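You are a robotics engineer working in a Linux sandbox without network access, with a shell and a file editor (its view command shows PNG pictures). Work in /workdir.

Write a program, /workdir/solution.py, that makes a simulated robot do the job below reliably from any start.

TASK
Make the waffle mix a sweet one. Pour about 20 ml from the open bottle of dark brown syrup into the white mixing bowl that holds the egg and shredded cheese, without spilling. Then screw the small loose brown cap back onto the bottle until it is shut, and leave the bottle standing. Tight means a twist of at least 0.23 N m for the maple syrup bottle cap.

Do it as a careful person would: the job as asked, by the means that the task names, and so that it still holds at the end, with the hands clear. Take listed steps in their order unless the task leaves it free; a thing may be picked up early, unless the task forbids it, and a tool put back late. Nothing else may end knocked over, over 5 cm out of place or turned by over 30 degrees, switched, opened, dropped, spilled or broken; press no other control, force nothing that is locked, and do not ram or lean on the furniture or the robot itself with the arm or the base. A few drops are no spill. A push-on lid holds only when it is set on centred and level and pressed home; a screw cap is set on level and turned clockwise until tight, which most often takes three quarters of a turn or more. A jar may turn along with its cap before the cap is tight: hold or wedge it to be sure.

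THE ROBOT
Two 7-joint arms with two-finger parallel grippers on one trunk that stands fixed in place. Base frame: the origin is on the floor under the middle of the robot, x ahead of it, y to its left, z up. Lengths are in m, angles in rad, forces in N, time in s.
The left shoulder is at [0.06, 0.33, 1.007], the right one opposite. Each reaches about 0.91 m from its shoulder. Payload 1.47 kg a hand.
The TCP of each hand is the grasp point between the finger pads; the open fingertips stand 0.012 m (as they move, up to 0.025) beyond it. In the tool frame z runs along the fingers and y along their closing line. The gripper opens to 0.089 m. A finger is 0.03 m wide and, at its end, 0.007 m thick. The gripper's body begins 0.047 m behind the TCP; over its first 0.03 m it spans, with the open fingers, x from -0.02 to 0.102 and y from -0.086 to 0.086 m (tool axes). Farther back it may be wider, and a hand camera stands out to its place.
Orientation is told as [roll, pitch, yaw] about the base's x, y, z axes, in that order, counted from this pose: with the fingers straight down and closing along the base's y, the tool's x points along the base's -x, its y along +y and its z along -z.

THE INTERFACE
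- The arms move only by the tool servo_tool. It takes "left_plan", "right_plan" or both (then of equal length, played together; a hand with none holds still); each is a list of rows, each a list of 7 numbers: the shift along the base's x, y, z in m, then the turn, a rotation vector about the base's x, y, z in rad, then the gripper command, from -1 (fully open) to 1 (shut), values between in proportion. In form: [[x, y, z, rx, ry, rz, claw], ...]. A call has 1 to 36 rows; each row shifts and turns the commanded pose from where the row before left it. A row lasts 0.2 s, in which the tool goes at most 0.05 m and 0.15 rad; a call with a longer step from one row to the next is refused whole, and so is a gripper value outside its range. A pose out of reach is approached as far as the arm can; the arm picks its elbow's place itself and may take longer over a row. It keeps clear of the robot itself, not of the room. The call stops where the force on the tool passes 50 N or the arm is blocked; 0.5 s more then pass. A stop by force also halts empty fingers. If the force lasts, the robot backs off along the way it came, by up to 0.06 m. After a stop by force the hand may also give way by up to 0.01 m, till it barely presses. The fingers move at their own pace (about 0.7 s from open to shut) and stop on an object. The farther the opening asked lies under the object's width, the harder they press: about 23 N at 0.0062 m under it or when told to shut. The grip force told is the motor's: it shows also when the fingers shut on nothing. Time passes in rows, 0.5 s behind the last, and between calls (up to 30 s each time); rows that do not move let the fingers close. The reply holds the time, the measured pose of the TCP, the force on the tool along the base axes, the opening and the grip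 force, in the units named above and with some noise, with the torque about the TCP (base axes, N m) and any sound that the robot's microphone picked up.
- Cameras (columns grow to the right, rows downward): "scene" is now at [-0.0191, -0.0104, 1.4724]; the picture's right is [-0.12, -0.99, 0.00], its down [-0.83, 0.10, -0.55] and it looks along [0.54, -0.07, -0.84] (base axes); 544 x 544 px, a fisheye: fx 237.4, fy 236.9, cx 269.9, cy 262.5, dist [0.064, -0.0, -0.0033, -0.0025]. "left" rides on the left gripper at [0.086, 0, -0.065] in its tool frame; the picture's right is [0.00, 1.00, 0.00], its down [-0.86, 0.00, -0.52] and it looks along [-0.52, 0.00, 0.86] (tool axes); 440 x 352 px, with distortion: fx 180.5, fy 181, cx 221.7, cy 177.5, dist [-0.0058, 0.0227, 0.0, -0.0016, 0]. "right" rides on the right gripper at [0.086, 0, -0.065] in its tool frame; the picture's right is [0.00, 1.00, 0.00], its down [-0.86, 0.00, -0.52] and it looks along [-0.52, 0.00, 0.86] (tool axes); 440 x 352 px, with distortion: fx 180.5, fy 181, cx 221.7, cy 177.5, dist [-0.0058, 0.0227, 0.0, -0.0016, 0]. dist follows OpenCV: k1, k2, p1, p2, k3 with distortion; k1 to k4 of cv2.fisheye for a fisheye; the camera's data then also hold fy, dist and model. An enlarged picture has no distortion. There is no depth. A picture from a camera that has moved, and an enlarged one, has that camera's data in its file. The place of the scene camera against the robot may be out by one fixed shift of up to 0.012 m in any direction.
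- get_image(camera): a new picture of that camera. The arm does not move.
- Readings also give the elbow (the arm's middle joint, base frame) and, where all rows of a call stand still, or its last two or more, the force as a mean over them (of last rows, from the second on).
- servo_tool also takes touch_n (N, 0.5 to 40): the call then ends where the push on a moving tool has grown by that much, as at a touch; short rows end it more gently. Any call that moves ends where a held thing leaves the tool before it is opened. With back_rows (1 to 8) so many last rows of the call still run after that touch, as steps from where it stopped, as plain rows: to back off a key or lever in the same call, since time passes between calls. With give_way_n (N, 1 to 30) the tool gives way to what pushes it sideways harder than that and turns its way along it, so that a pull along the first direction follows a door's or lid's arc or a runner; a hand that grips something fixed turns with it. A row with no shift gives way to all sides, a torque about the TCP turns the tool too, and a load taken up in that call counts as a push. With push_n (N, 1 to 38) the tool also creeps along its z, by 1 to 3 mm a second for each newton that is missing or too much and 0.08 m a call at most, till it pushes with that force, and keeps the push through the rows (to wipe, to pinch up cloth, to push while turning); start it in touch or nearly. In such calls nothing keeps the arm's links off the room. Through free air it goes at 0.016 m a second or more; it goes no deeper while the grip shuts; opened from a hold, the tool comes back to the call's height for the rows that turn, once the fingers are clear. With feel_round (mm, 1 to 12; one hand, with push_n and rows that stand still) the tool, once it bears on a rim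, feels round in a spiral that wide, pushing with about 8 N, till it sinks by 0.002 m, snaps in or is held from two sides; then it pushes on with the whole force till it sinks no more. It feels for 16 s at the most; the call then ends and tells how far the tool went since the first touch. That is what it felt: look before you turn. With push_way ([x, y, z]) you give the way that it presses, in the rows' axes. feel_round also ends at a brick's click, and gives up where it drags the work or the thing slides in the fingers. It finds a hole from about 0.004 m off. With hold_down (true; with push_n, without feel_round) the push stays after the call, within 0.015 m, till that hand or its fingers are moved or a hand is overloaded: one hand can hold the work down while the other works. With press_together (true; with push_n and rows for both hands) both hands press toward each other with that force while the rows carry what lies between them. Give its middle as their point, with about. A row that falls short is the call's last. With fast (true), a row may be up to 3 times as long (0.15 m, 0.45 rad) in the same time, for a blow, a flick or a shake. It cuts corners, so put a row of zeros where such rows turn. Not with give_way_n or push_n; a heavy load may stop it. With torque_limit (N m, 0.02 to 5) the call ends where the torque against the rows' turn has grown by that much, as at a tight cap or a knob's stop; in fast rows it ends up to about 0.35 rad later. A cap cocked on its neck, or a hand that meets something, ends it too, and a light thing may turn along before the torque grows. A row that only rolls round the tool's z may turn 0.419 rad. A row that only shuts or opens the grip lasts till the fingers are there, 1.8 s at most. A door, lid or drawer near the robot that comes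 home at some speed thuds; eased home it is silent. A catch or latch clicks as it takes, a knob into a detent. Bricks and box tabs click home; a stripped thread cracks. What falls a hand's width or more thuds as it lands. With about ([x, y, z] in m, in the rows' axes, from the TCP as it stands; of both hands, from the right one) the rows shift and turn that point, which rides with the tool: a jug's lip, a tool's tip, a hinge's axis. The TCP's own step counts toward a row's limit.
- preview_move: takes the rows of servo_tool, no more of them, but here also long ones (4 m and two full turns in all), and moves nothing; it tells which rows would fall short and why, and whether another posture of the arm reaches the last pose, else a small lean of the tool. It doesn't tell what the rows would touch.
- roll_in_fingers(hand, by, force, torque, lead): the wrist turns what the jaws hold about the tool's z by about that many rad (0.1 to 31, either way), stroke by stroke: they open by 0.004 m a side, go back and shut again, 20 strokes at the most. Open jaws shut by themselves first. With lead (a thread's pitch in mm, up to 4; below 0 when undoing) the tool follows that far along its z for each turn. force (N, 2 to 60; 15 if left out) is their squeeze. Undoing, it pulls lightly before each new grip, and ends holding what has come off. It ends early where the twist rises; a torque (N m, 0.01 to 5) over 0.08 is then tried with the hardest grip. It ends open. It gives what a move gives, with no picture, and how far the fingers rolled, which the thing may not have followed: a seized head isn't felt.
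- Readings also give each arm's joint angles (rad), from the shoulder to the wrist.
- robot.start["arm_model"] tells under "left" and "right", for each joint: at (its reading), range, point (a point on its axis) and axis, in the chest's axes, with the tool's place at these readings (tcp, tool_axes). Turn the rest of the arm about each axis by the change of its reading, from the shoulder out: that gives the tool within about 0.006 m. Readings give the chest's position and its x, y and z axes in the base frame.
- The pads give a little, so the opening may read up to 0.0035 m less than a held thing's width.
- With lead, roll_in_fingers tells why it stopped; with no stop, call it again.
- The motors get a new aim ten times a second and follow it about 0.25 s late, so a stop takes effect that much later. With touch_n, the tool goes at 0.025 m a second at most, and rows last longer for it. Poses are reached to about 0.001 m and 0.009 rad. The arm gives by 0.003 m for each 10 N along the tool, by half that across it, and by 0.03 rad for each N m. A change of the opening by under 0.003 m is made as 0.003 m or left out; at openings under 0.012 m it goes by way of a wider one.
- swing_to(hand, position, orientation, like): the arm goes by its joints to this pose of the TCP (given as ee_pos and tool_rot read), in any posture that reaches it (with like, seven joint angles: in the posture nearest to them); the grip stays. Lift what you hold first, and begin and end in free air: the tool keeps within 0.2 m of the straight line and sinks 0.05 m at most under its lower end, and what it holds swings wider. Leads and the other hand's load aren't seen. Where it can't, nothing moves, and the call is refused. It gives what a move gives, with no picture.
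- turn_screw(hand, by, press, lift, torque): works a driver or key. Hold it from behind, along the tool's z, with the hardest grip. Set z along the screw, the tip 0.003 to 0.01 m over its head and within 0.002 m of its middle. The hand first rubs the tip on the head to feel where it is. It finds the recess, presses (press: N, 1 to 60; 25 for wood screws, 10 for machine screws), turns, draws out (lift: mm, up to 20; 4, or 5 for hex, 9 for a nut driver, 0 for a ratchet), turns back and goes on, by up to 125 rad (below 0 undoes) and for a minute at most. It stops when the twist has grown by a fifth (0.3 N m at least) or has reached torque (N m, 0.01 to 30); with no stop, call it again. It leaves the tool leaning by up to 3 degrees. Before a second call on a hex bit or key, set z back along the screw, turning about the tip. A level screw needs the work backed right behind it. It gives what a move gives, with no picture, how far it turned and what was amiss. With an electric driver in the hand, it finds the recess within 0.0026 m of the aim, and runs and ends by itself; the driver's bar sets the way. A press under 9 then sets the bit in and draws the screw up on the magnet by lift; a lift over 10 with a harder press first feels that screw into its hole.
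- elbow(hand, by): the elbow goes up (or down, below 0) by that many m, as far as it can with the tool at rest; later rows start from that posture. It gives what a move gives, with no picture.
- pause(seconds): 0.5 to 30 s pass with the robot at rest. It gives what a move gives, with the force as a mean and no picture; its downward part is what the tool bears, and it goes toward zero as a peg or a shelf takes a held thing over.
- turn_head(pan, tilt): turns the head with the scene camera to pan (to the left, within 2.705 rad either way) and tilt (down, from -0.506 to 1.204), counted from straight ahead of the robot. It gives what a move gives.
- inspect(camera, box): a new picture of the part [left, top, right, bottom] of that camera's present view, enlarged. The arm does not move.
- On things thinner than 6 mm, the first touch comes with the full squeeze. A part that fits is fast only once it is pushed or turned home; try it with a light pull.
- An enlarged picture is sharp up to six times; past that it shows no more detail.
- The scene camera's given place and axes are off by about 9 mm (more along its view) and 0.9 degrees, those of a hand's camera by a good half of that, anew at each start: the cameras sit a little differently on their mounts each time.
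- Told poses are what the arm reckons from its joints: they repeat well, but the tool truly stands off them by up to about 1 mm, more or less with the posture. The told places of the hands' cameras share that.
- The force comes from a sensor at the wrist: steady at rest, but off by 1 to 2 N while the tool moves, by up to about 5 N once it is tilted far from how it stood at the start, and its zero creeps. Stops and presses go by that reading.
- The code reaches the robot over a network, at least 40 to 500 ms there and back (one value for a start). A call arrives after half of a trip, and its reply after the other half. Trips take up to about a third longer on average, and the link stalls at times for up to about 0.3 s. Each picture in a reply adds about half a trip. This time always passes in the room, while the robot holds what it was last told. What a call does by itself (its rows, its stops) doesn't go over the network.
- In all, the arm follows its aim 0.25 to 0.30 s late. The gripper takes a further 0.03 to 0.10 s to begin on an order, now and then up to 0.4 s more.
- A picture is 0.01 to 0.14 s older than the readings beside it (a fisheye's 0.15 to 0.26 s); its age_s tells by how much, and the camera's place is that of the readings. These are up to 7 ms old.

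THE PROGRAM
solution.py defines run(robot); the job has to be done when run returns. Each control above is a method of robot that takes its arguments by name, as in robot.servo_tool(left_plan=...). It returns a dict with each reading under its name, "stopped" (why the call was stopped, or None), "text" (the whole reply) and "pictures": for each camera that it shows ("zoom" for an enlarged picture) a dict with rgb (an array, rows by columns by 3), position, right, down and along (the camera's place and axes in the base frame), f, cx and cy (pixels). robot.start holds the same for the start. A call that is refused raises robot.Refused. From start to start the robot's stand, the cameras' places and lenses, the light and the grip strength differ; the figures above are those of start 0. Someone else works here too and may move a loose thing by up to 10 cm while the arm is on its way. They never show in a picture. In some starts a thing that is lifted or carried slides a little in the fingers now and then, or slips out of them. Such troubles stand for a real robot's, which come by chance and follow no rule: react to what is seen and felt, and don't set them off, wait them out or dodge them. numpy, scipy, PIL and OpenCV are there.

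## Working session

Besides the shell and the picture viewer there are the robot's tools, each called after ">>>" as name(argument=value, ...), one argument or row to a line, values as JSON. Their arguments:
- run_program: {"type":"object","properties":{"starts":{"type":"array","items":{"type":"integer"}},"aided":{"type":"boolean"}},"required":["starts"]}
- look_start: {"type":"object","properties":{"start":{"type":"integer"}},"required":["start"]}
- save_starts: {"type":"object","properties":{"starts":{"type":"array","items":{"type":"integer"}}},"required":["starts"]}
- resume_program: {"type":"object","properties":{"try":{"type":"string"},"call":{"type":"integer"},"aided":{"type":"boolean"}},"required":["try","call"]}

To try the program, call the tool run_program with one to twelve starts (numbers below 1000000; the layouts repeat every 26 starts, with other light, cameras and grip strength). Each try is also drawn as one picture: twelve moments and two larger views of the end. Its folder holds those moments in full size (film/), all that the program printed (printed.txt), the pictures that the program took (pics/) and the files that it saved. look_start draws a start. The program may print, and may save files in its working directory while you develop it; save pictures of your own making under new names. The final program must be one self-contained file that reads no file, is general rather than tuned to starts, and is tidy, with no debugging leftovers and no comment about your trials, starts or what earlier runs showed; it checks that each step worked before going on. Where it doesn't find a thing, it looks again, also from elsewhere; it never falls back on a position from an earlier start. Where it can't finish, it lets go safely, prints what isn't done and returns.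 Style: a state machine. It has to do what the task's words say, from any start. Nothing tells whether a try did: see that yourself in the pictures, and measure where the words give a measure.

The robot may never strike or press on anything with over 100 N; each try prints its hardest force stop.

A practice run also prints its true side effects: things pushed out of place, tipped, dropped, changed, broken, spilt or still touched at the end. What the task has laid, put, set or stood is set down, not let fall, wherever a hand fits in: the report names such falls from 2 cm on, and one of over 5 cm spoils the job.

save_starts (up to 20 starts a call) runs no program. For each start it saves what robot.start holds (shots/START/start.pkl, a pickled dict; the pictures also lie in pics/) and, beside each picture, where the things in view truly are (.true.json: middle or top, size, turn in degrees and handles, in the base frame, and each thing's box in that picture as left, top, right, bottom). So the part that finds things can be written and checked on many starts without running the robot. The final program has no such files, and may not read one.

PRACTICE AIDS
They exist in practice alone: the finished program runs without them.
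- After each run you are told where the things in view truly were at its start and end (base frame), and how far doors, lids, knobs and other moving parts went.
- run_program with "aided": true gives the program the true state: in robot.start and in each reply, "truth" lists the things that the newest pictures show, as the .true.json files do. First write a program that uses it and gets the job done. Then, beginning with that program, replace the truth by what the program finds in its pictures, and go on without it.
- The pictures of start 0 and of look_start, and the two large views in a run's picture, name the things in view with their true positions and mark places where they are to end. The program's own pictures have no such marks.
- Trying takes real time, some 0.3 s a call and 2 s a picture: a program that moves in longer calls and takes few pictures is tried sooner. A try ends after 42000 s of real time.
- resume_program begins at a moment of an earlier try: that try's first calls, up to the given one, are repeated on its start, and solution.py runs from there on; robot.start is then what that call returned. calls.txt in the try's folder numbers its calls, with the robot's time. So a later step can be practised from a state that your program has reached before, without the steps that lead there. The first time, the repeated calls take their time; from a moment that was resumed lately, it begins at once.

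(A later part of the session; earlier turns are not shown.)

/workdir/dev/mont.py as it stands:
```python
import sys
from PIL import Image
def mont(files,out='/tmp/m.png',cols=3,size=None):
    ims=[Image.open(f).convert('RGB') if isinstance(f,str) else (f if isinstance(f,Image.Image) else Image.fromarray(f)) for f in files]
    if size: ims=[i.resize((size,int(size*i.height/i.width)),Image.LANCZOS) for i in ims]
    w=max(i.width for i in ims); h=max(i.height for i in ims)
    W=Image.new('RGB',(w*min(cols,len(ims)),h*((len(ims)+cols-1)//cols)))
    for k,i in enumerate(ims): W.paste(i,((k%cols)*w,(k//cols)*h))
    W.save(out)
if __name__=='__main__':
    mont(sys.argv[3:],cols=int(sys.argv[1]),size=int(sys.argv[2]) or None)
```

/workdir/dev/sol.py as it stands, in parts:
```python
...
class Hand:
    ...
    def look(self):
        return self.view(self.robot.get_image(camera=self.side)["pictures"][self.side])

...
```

```bash
cd /workdir/runs && for s in 111 113; do echo == $s; awk '{printf "%s:%s:%s ",$1,$2,$4}' 040_start$s/calls.txt | sed 's/servo_tool/s/g;s/get_image/img/g;s/inspect/zoom/g' | cut -c1-2300; echo; ls 040_start$s/pics | grep png | tr '\n' ' '; echo; done
```

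```text
== 111
1:5.2:swing_to 2:11.6:swing_to 3:13.0:turn_head 4:13.4:img 5:14.1:zoom 6:17.5:s 7:17.9:img 8:18.6:zoom 9:20.8:s 10:21.2:img 11:21.8:zoom 12:23.9:s 13:24.2:img 14:24.8:zoom 15:29.6:s 16:30.0:img 17:30.6:zoom 18:31.4:img 19:31.9:zoom 20:34.0:s 21:36.5:s 22:36.8:img 23:39.1:s 24:39.5:img 25:40.1:zoom 26:42.9:s 27:43.3:img 28:43.9:zoom 29:46.4:s 30:46.7:img 31:48.9:s 32:51.0:s 33:51.4:img 34:53.0:s 35:54.1:s 36:57.6:s 37:59.0:s 38:60.1:s 39:62.0:s 40:64.1:s 41:65.4:turn_head 42:65.8:img 43:66.4:zoom 44:69.0:s 45:69.3:img 46:69.9:zoom 47:72.3:s 48:72.7:img 49:73.2:zoom 50:75.5:s 51:75.9:img 52:78.1:s 53:80.1:s 54:80.5:img 55:81.1:img 56:81.6:zoom 57:85.5:s 58:85.9:img 59:88.8:s 60:90.3:s 61:94.1:pause 62:97.2:s 63:102.3:s 64:103.7:s 65:105.4:s 66:105.8:img 67:106.3:zoom 68:107.8:s 69:108.2:img 70:108.8:zoom 71:113.5:s 72:113.9:img 73:114.4:zoom 74:118.3:s 75:118.7:img 76:119.2:zoom 77:122.1:s 78:122.5:img 79:123.1:zoom 80:124.6:s 81:128.9:s 82:130.0:s 83:131.4:s 84:133.3:s 85:135.2:s 86:136.7:s 87:138.0:s 88:139.1:s 89:142.1:s 90:143.2:s 91:144.9:s 92:147.5:s 93:148.9:turn_head 94:149.3:img 95:149.9:zoom 96:153.2:s 97:153.6:img 98:154.2:zoom 99:157.2:s 100:157.6:img 101:158.1:zoom 102:160.2:s 103:160.6:img 104:161.1:zoom 105:165.5:s 106:165.8:img 107:166.4:zoom 108:169.5:s 109:169.9:img 110:170.4:zoom 111:174.3:s 112:174.7:img 113:175.2:zoom 114:176.7:s 115:181.1:s 116:182.1:s 117:183.6:s 118:185.5:s 119:187.6:s 120:187.9:img 121:188.5:zoom 122:189.1:img 123:191.2:s 124:193.0:s 125:193.4:img 126:193.9:zoom 127:194.5:img 128:195.1:zoom 129:197.4:s 130:197.7:img 131:199.9:s 132:202.0:s 133:202.4:img 134:207.6:s 135:212.8:s 136:214.2:s 137:216.1:s 138:216.4:img 139:217.0:zoom 140:219.3:s 141:219.7:img 142:222.2:s 143:224.3:s 144:227.3:s 145:228.4:s 146:229.5:s 147:231.4:s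 148:236.8:s 149:254.7:roll_in_fingers 150:266.7:roll_in_fingers 151:268.0:s 152:269.5:s 153:272.9:s 154:276.0:s 155:276.4:img 156:276.9:zoom 157:279.0:s 158:279.4:img 159:284.8:s 160:289.7:s 161:291.1:s 162:292.6:s 163:293.0:img 164:293.6:zoom 165:294.8:s 166:297.3:s 167:299.3:s 168:301.2:s 169:302.3:s 170:303.4:s 

000_left.png 000_right.png 000_scene.png 006_scene.png 007_zoom.png 009_right.png 010_zoom.png 013_right.png 014_zoom.png 017_right.png 018_zoom.png 021_right.png 022_zoom.png 023_scene.png 024_zoom.png 028_right.png 030_right.png 031_zoom.png 034_right.png 035_zoom.png 037_right.png 041_right.png 053_scene.png 054_zoom.png 056_right.png 057_zoom.png 060_right.png 061_zoom.png 063_right.png 067_right.png 068_scene.png 069_zoom.png 071_right.png 082_right.png 083_zoom.png 086_scene.png 087_zoom.png 089_left.png 090_zoom.png 093_left.png 094_zoom.png 097_left.png 098_zoom.png 116_scene.png 117_zoom.png 119_right.png 120_zoom.png 123_right.png 124_zoom.png 126_scene.png 127_zoom.png 129_left.png 130_zoom.png 133_left.png 134_zoom.png 136_left.png 137_zoom.png 145_scene.png 146_zoom.png 147_left.png 150_right.png 151_zoom.png 152_scene.png 153_zoom.png 155_right.png 158_right.png 164_right.png 165_zoom.png 168_right.png 185_scene.png 186_zoom.png 188_right.png 194_right.png 195_zoom.png 
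== 113
1:5.2:swing_to 2:11.4:swing_to 3:12.9:turn_head 4:13.2:img 5:13.6:zoom 6:17.2:s 7:17.4:img 8:17.9:zoom 9:20.0:s 10:20.2:img 11:20.6:zoom 12:22.8:s 13:23.0:img 14:23.4:zoom 15:28.4:s 16:28.6:img 17:29.0:zoom 18:29.6:img 19:30.0:zoom 20:31.8:s 21:34.0:s 22:34.2:img 23:36.2:s 24:36.5:img 25:36.9:zoom 26:39.4:s 27:39.6:img 28:40.0:zoom 29:42.3:s 30:42.5:img 31:44.6:s 32:46.3:s 33:46.6:img 34:46.9:img 35:47.3:zoom 36:51.2:s 37:51.5:img 38:54.2:s 39:55.5:s 40:59.3:pause 41:62.2:s 42:67.2:s 43:68.6:s 44:70.3:s 45:70.5:img 46:70.9:zoom 47:73.1:s 48:73.4:img 49:75.4:s 50:77.1:s 51:77.4:img 52:77.7:img 53:78.1:zoom 54:81.8:s 55:82.0:img 56:84.7:s 57:86.3:s 58:90.0:pause 59:93.0:s 60:97.9:s 61:99.3:s 62:100.9:s 63:101.1:img 64:101.5:zoom 65:103.1:s 66:103.3:img 67:103.7:zoom 68:108.2:s 69:108.5:img 70:108.8:zoom 71:112.5:s 72:112.8:img 73:113.1:zoom 74:116.2:s 75:116.5:img 76:116.8:zoom 77:118.1:s 78:121.9:s 79:122.9:s 80:124.2:s 81:126.0:s 82:128.1:s 83:128.3:img 84:128.7:zoom 85:129.0:img 86:130.9:s 87:131.9:s 88:132.1:img 89:132.5:zoom 90:132.8:img 91:133.2:zoom 92:135.3:s 93:135.5:img 94:137.6:s 95:139.7:s 96:140.0:img 97:145.1:s 98:150.2:s 99:151.5:s 100:153.1:s 101:153.3:img 102:153.6:zoom 103:155.8:s 104:156.0:img 105:158.0:s 106:160.0:s 107:162.7:s 108:163.7:s 109:164.7:s 110:166.5:s 111:174.7:s 112:192.1:roll_in_fingers 113:204.0:roll_in_fingers 114:205.2:s 115:206.5:s 116:209.7:s 117:212.6:s 118:212.8:img 119:213.2:zoom 120:215.1:s 121:215.3:img 122:220.4:s 123:225.4:s 124:226.5:s 125:228.1:s 126:228.3:img 127:228.7:zoom 128:229.8:s 129:231.5:s 130:233.8:s 131:234.8:s 132:235.9:s 133:237.1:s 

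000_left.png 000_right.png 000_scene.png 006_scene.png 007_zoom.png 009_right.png 010_zoom.png 013_right.png 014_zoom.png 016_right.png 017_zoom.png 020_right.png 021_zoom.png 022_scene.png 023_zoom.png 026_right.png 029_right.png 030_zoom.png 032_right.png 033_zoom.png 036_right.png 039_right.png 040_scene.png 041_zoom.png 043_right.png 054_right.png 055_zoom.png 058_right.png 061_right.png 062_scene.png 063_zoom.png 065_right.png 076_right.png 077_zoom.png 079_scene.png 080_zoom.png 082_left.png 083_zoom.png 086_left.png 087_zoom.png 090_left.png 091_zoom.png 099_scene.png 100_zoom.png 101_left.png 104_right.png 105_zoom.png 106_scene.png 107_zoom.png 109_right.png 112_right.png 119_right.png 120_zoom.png 122_right.png 140_scene.png 141_zoom.png 143_right.png 149_right.png 150_zoom.png 
```

```bash
cd /workdir/runs && python3 ../dev/mont.py 3 520 040_start111/pics/{054,087,117}_zoom.png 040_start111/pics/130_zoom.png 040_start111/pics/{186,195}_zoom.png 040_start113/pics/{023,063,141}_zoom.png
```

```text
(no output)
```

View /tmp/m.png

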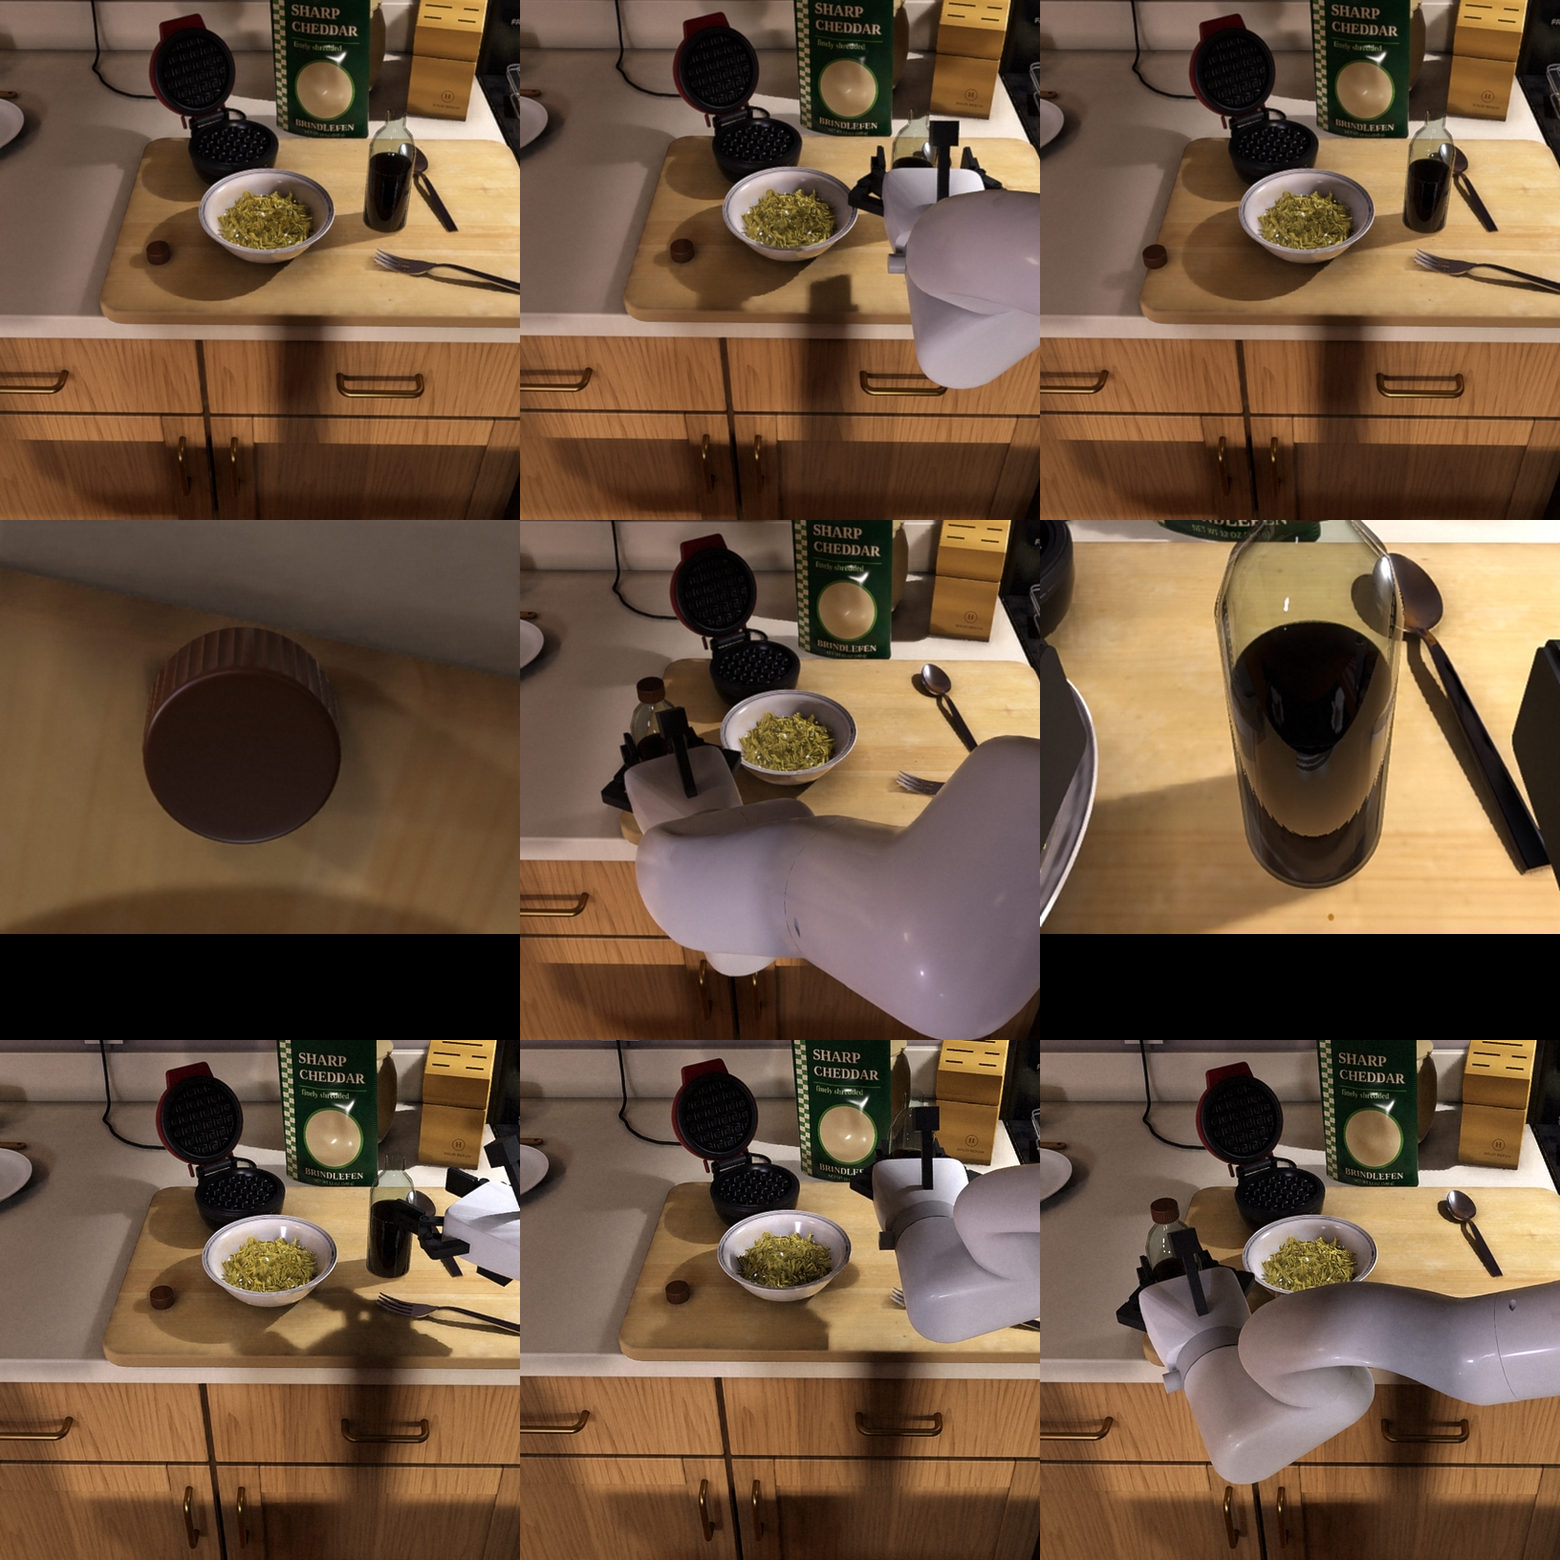

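>>> run_program(
  starts=[1201,5307,20488,77013,150999,333334,480125,612346,777777,905318],
)

```text
start 1201: the program ran to its end; ended at 235 s after 115 calls; force stops 0; side effects: none; picture: runs/041_start1201/film.png
truly, at the start (base frame, m): maple syrup bottle middle [0.75, -0.13, 1.016], turned -90.0 degrees; white mixing bowl middle [0.715, 0.019, 0.961], turned -90.0 degrees; maple syrup bottle cap middle [0.68, 0.15, 0.942], turned -90.0 degrees
truly, at the end (base frame, m): maple syrup bottle middle [0.752, -0.132, 1.016], turned -90.0 degrees; white mixing bowl middle [0.715, 0.019, 0.961], turned -90.0 degrees; steel fork middle [0.652, -0.203, 0.942], turned 74.0 degrees; maple syrup bottle cap middle [0.752, -0.132, 1.094], turned -16.0 degrees; steel spoon middle [0.823, -0.199, 0.942], turned 12.0 degrees; wooden chopping board middle [0.771, -0.066, 0.924], turned -90.0 degrees; steel frying pan middle [0.761, -0.637, 0.965], turned -78.0 degrees
truly, parts that move: fourth counter drawer slides from 0 (shut) to 380 (open) mm: 0 at the start, 0 to 0 on the way, 0 at the end; waffle maker lid turns from 0 (shut) to 114 (open) degrees: 114 at the start, 114 to 114 on the way, 114 at the end; waffle maker switch slides from 0 (shut) to 12 (open) mm: 0 at the start, 0 to 0 on the way, 0 at the end; third counter drawer slides from 0 (shut) to 380 (open) mm: 0 at the start, 0 to 0 on the way, 0 at the end
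Poured 21.2 ml.
The cap is tight and the bottle stands in its place.

start 5307: the program ran to its end; ended at 229 s after 136 calls; force stops 0; side effects: none; picture: runs/041_start5307/film.png
truly, at the start (base frame, m): maple syrup bottle middle [0.75, -0.08, 1.016], turned -90.0 degrees; white mixing bowl middle [0.715, 0.069, 0.961], turned -90.0 degrees
truly, at the end (base frame, m): maple syrup bottle middle [0.749, -0.079, 1.016], turned -100.0 degrees; white mixing bowl middle [0.715, 0.069, 0.961], turned -90.0 degrees; steel fork middle [0.652, -0.153, 0.942], turned 74.0 degrees; maple syrup bottle cap middle [0.749, -0.079, 1.094], turned -19.0 degrees; steel frying pan middle [0.761, -0.587, 0.965], turned -78.0 degrees; steel spoon middle [0.823, -0.149, 0.942], turned 12.0 degrees
truly, parts that move: fourth counter drawer slides from 0 (shut) to 380 (open) mm: 0 at the start, 0 to 0 on the way, 0 at the end; waffle maker lid turns from 0 (shut) to 114 (open) degrees: 114 at the start, 114 to 114 on the way, 114 at the end; waffle maker switch slides from 0 (shut) to 12 (open) mm: 0 at the start, 0 to 0 on the way, 0 at the end; third counter drawer slides from 0 (shut) to 380 (open) mm: 0 at the start, 0 to 0 on the way, 0 at the end
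POUR: the bottle is not in its place between the fingers
Poured 20.4 ml.
The cap is tight and the bottle stands in its place.

start 20488: the program ran to its end; ended at 189 s after 115 calls; force stops 0; side effects: none; picture: runs/041_start20488/film.png
truly, at the start (base frame, m): maple syrup bottle middle [0.75, -0.08, 1.016], turned -90.0 degrees; white mixing bowl middle [0.715, 0.069, 0.961], turned -90.0 degrees
truly, at the end (base frame, m): maple syrup bottle middle [0.752, -0.081, 1.016], turned -101.0 degrees; white mixing bowl middle [0.715, 0.069, 0.961], turned -90.0 degrees; steel fork middle [0.652, -0.153, 0.942], turned 74.0 degrees; maple syrup bottle cap middle [0.752, -0.081, 1.094], turned -15.0 degrees; steel frying pan middle [0.761, -0.587, 0.965], turned -78.0 degrees; steel spoon middle [0.823, -0.149, 0.942], turned 12.0 degrees
truly, parts that move: fourth counter drawer slides from 0 (shut) to 380 (open) mm: 0 at the start, 0 to 0 on the way, 0 at the end; waffle maker lid turns from 0 (shut) to 114 (open) degrees: 114 at the start, 114 to 114 on the way, 114 at the end; waffle maker switch slides from 0 (shut) to 12 (open) mm: 0 at the start, 0 to 0 on the way, 0 at the end; third counter drawer slides from 0 (shut) to 380 (open) mm: 0 at the start, 0 to 0 on the way, 0 at the end
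Poured 19.4 ml.
The cap is tight and the bottle stands in its place.

start 77013: the program ran to its end; ended at 187 s after 115 calls; force stops 0; side effects: none; picture: runs/041_start77013/film.png
truly, at the start (base frame, m): maple syrup bottle middle [0.7, -0.13, 1.016], turned -90.0 degrees; white mixing bowl middle [0.665, 0.019, 0.961], turned -90.0 degrees; steel fork middle [0.602, -0.203, 0.942], turned 74.0 degrees
truly, at the end (base frame, m): maple syrup bottle middle [0.703, -0.131, 1.016], turned -91.0 degrees; white mixing bowl middle [0.665, 0.019, 0.961], turned -90.0 degrees; steel fork middle [0.602, -0.203, 0.942], turned 74.0 degrees; maple syrup bottle cap middle [0.703, -0.131, 1.094], turned -45.0 degrees; steel spoon middle [0.773, -0.199, 0.942], turned 12.0 degrees; wooden chopping board middle [0.721, -0.066, 0.924], turned -90.0 degrees; steel frying pan middle [0.711, -0.637, 0.965], turned -78.0 degrees
truly, parts that move: fourth counter drawer slides from 0 (shut) to 380 (open) mm: 0 at the start, 0 to 0 on the way, 0 at the end; waffle maker lid turns from 0 (shut) to 114 (open) degrees: 114 at the start, 114 to 114 on the way, 114 at the end; waffle maker switch slides from 0 (shut) to 12 (open) mm: 0 at the start, 0 to 0 on the way, 0 at the end; third counter drawer slides from 0 (shut) to 380 (open) mm: 0 at the start, 0 to 0 on the way, 0 at the end
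Poured 19.5 ml.
The cap is tight and the bottle stands in its place.

start 150999: the program ran to its end; ended at 200 s after 115 calls; force stops 0; side effects: none; picture: runs/041_start150999/film.png
truly, at the start (base frame, m): maple syrup bottle middle [0.75, -0.13, 1.016], turned -90.0 degrees; white mixing bowl middle [0.715, 0.019, 0.961], turned -90.0 degrees; steel fork middle [0.652, -0.203, 0.942], turned 74.0 degrees
truly, at the end (base frame, m): maple syrup bottle middle [0.749, -0.128, 1.016], turned -88.0 degrees; white mixing bowl middle [0.715, 0.019, 0.961], turned -90.0 degrees; steel fork middle [0.652, -0.203, 0.942], turned 74.0 degrees; maple syrup bottle cap middle [0.749, -0.128, 1.094], turned -18.0 degrees; steel spoon middle [0.823, -0.199, 0.942], turned 12.0 degrees; wooden chopping board middle [0.771, -0.066, 0.924], turned -90.0 degrees; steel frying pan middle [0.761, -0.637, 0.965], turned -78.0 degrees
truly, parts that move: fourth counter drawer slides from 0 (shut) to 380 (open) mm: 0 at the start, 0 to 0 on the way, 0 at the end; waffle maker lid turns from 0 (shut) to 114 (open) degrees: 114 at the start, 114 to 114 on the way, 114 at the end; waffle maker switch slides from 0 (shut) to 12 (open) mm: 0 at the start, 0 to 0 on the way, 0 at the end; third counter drawer slides from 0 (shut) to 380 (open) mm: 0 at the start, 0 to 0 on the way, 0 at the end
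Poured 18.5 ml.
The cap is tight and the bottle stands in its place.

start 333334: the program ran to its end; ended at 182 s after 114 calls; force stops 0; side effects: none; picture: runs/041_start333334/film.png
truly, at the start (base frame, m): maple syrup bottle middle [0.75, -0.13, 1.016], turned -90.0 degrees; white mixing bowl middle [0.715, 0.019, 0.961], turned -90.0 degrees; maple syrup bottle cap middle [0.68, 0.15, 0.942], turned -90.0 degrees
truly, at the end (base frame, m): maple syrup bottle middle [0.749, -0.129, 1.016], turned -89.0 degrees; white mixing bowl middle [0.715, 0.019, 0.961], turned -90.0 degrees; steel fork middle [0.652, -0.203, 0.942], turned 74.0 degrees; maple syrup bottle cap middle [0.749, -0.129, 1.094], turned -20.0 degrees; steel spoon middle [0.823, -0.199, 0.942], turned 12.0 degrees; wooden chopping board middle [0.771, -0.066, 0.924], turned -90.0 degrees; steel frying pan middle [0.761, -0.637, 0.965], turned -78.0 degrees
truly, parts that move: fourth counter drawer slides from 0 (shut) to 380 (open) mm: 0 at the start, 0 to 0 on the way, 0 at the end; waffle maker lid turns from 0 (shut) to 114 (open) degrees: 114 at the start, 114 to 114 on the way, 114 at the end; waffle maker switch slides from 0 (shut) to 12 (open) mm: 0 at the start, 0 to 0 on the way, 0 at the end; third counter drawer slides from 0 (shut) to 380 (open) mm: 0 at the start, 0 to 0 on the way, 0 at the end
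Poured 20.9 ml.
The cap is tight and the bottle stands in its place.

start 480125: the program ran to its end; ended at 213 s after 138 calls; force stops 0; side effects: none; picture: runs/041_start480125/film.png
truly, at the start (base frame, m): maple syrup bottle middle [0.75, -0.08, 1.016], turned -90.0 degrees; white mixing bowl middle [0.715, 0.069, 0.961], turned -90.0 degrees; steel fork middle [0.652, -0.153, 0.942], turned 74.0 degrees
truly, at the end (base frame, m): maple syrup bottle middle [0.75, -0.077, 1.016], turned -100.0 degrees; white mixing bowl middle [0.715, 0.069, 0.961], turned -90.0 degrees; steel fork middle [0.652, -0.153, 0.942], turned 74.0 degrees; maple syrup bottle cap middle [0.75, -0.077, 1.094], turned -20.0 degrees; steel frying pan middle [0.761, -0.587, 0.965], turned -78.0 degrees; steel spoon middle [0.823, -0.149, 0.942], turned 12.0 degrees
truly, parts that move: fourth counter drawer slides from 0 (shut) to 380 (open) mm: 0 at the start, 0 to 0 on the way, 0 at the end; waffle maker lid turns from 0 (shut) to 114 (open) degrees: 114 at the start, 114 to 114 on the way, 114 at the end; waffle maker switch slides from 0 (shut) to 12 (open) mm: 0 at the start, 0 to 0 on the way, 0 at the end; third counter drawer slides from 0 (shut) to 380 (open) mm: 0 at the start, 0 to 0 on the way, 0 at the end
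BRING_BOTTLE: the bottle is not in its place between the fingers
Poured 20.1 ml.
The cap is tight and the bottle stands in its place.

start 612346: the program ran to its end; ended at 180 s after 114 calls; force stops 0; side effects: none; picture: runs/041_start612346/film.png
truly, at the start (base frame, m): maple syrup bottle middle [0.75, -0.13, 1.016], turned -90.0 degrees; white mixing bowl middle [0.715, 0.019, 0.961], turned -90.0 degrees; steel fork middle [0.652, -0.203, 0.942], turned 74.0 degrees
truly, at the end (base frame, m): maple syrup bottle middle [0.751, -0.131, 1.016], turned -92.0 degrees; white mixing bowl middle [0.715, 0.019, 0.961], turned -90.0 degrees; steel fork middle [0.652, -0.203, 0.942], turned 74.0 degrees; maple syrup bottle cap middle [0.751, -0.131, 1.094], turned -17.0 degrees; steel spoon middle [0.823, -0.199, 0.942], turned 12.0 degrees; wooden chopping board middle [0.771, -0.066, 0.924], turned -90.0 degrees; steel frying pan middle [0.761, -0.637, 0.965], turned -78.0 degrees
truly, parts that move: fourth counter drawer slides from 0 (shut) to 380 (open) mm: 0 at the start, 0 to 0 on the way, 0 at the end; waffle maker lid turns from 0 (shut) to 114 (open) degrees: 114 at the start, 114 to 114 on the way, 114 at the end; waffle maker switch slides from 0 (shut) to 12 (open) mm: 0 at the start, 0 to 0 on the way, 0 at the end; third counter drawer slides from 0 (shut) to 380 (open) mm: 0 at the start, 0 to 0 on the way, 0 at the end
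Poured 20.2 ml.
The cap is tight and the bottle stands in its place.

start 777777: the program ran to its end; ended at 187 s after 115 calls; force stops 0; side effects: none; picture: runs/041_start777777/film.png
truly, at the start (base frame, m): maple syrup bottle middle [0.7, -0.13, 1.016], turned -90.0 degrees; white mixing bowl middle [0.665, 0.019, 0.961], turned -90.0 degrees; steel fork middle [0.602, -0.203, 0.942], turned 74.0 degrees; maple syrup bottle cap middle [0.63, 0.15, 0.942], turned -90.0 degrees
truly, at the end (base frame, m): maple syrup bottle middle [0.699, -0.129, 1.016], turned -85.0 degrees; white mixing bowl middle [0.665, 0.019, 0.961], turned -90.0 degrees; steel fork middle [0.602, -0.203, 0.942], turned 74.0 degrees; maple syrup bottle cap middle [0.699, -0.129, 1.094], turned -14.0 degrees; steel spoon middle [0.773, -0.199, 0.942], turned 12.0 degrees; wooden chopping board middle [0.721, -0.066, 0.924], turned -90.0 degrees; steel frying pan middle [0.711, -0.637, 0.965], turned -78.0 degrees
truly, parts that move: fourth counter drawer slides from 0 (shut) to 380 (open) mm: 0 at the start, 0 to 0 on the way, 0 at the end; waffle maker lid turns from 0 (shut) to 114 (open) degrees: 114 at the start, 114 to 114 on the way, 114 at the end; waffle maker switch slides from 0 (shut) to 12 (open) mm: 0 at the start, 0 to 0 on the way, 0 at the end; third counter drawer slides from 0 (shut) to 380 (open) mm: 0 at the start, 0 to 0 on the way, 0 at the end
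Poured 20.2 ml.
The cap is tight and the bottle stands in its place.

start 905318: the program ran to its end; ended at 190 s after 115 calls; force stops 0; side effects: none; picture: runs/041_start905318/film.png
truly, at the start (base frame, m): maple syrup bottle middle [0.75, -0.13, 1.016], turned -90.0 degrees; white mixing bowl middle [0.715, 0.019, 0.961], turned -90.0 degrees; steel fork middle [0.652, -0.203, 0.942], turned 74.0 degrees
truly, at the end (base frame, m): maple syrup bottle middle [0.749, -0.128, 1.016], turned -83.0 degrees; white mixing bowl middle [0.715, 0.019, 0.961], turned -90.0 degrees; steel fork middle [0.652, -0.203, 0.942], turned 74.0 degrees; maple syrup bottle cap middle [0.749, -0.128, 1.094], turned -23.0 degrees; steel spoon middle [0.823, -0.199, 0.942], turned 12.0 degrees; wooden chopping board middle [0.771, -0.066, 0.924], turned -90.0 degrees; steel frying pan middle [0.761, -0.637, 0.965], turned -78.0 degrees
truly, parts that move: fourth counter drawer slides from 0 (shut) to 380 (open) mm: 0 at the start, 0 to 0 on the way, 0 at the end; waffle maker lid turns from 0 (shut) to 114 (open) degrees: 114 at the start, 114 to 114 on the way, 114 at the end; waffle maker switch slides from 0 (shut) to 12 (open) mm: 0 at the start, 0 to 0 on the way, 0 at the end; third counter drawer slides from 0 (shut) to 380 (open) mm: 0 at the start, 0 to 0 on the way, 0 at the end
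Poured 21.0 ml.
The cap is tight and the bottle stands in its place.
```

```bash
cd /workdir && cmp solution.py runs/041_start905318/solution.py && cmp solution.py runs/039_start103/solution.py && echo same; grep -l -E "slipped|not in its place" runs/0{39,40,41}_*/printed.txt | wc -l; grep -l "held thing left" runs/0{39,40,41}_*/printed.txt; grep -h "^Poured" runs/0{39,40,41}_*/printed.txt | sort | sed -n '1p;$p'; grep -c "cap is tight" runs/0{39,40,41}_*/printed.txt | grep -c ':1'; grep -h -v -E "^Poured|cap is tight|slipped|not in its place|held thing left" runs/0{39,40,41}_*/printed.txt | sort | uniq -c
```

```text
same
9
runs/040_start111/printed.txt
Poured 18.5 ml.
Poured 21.2 ml.
28
```

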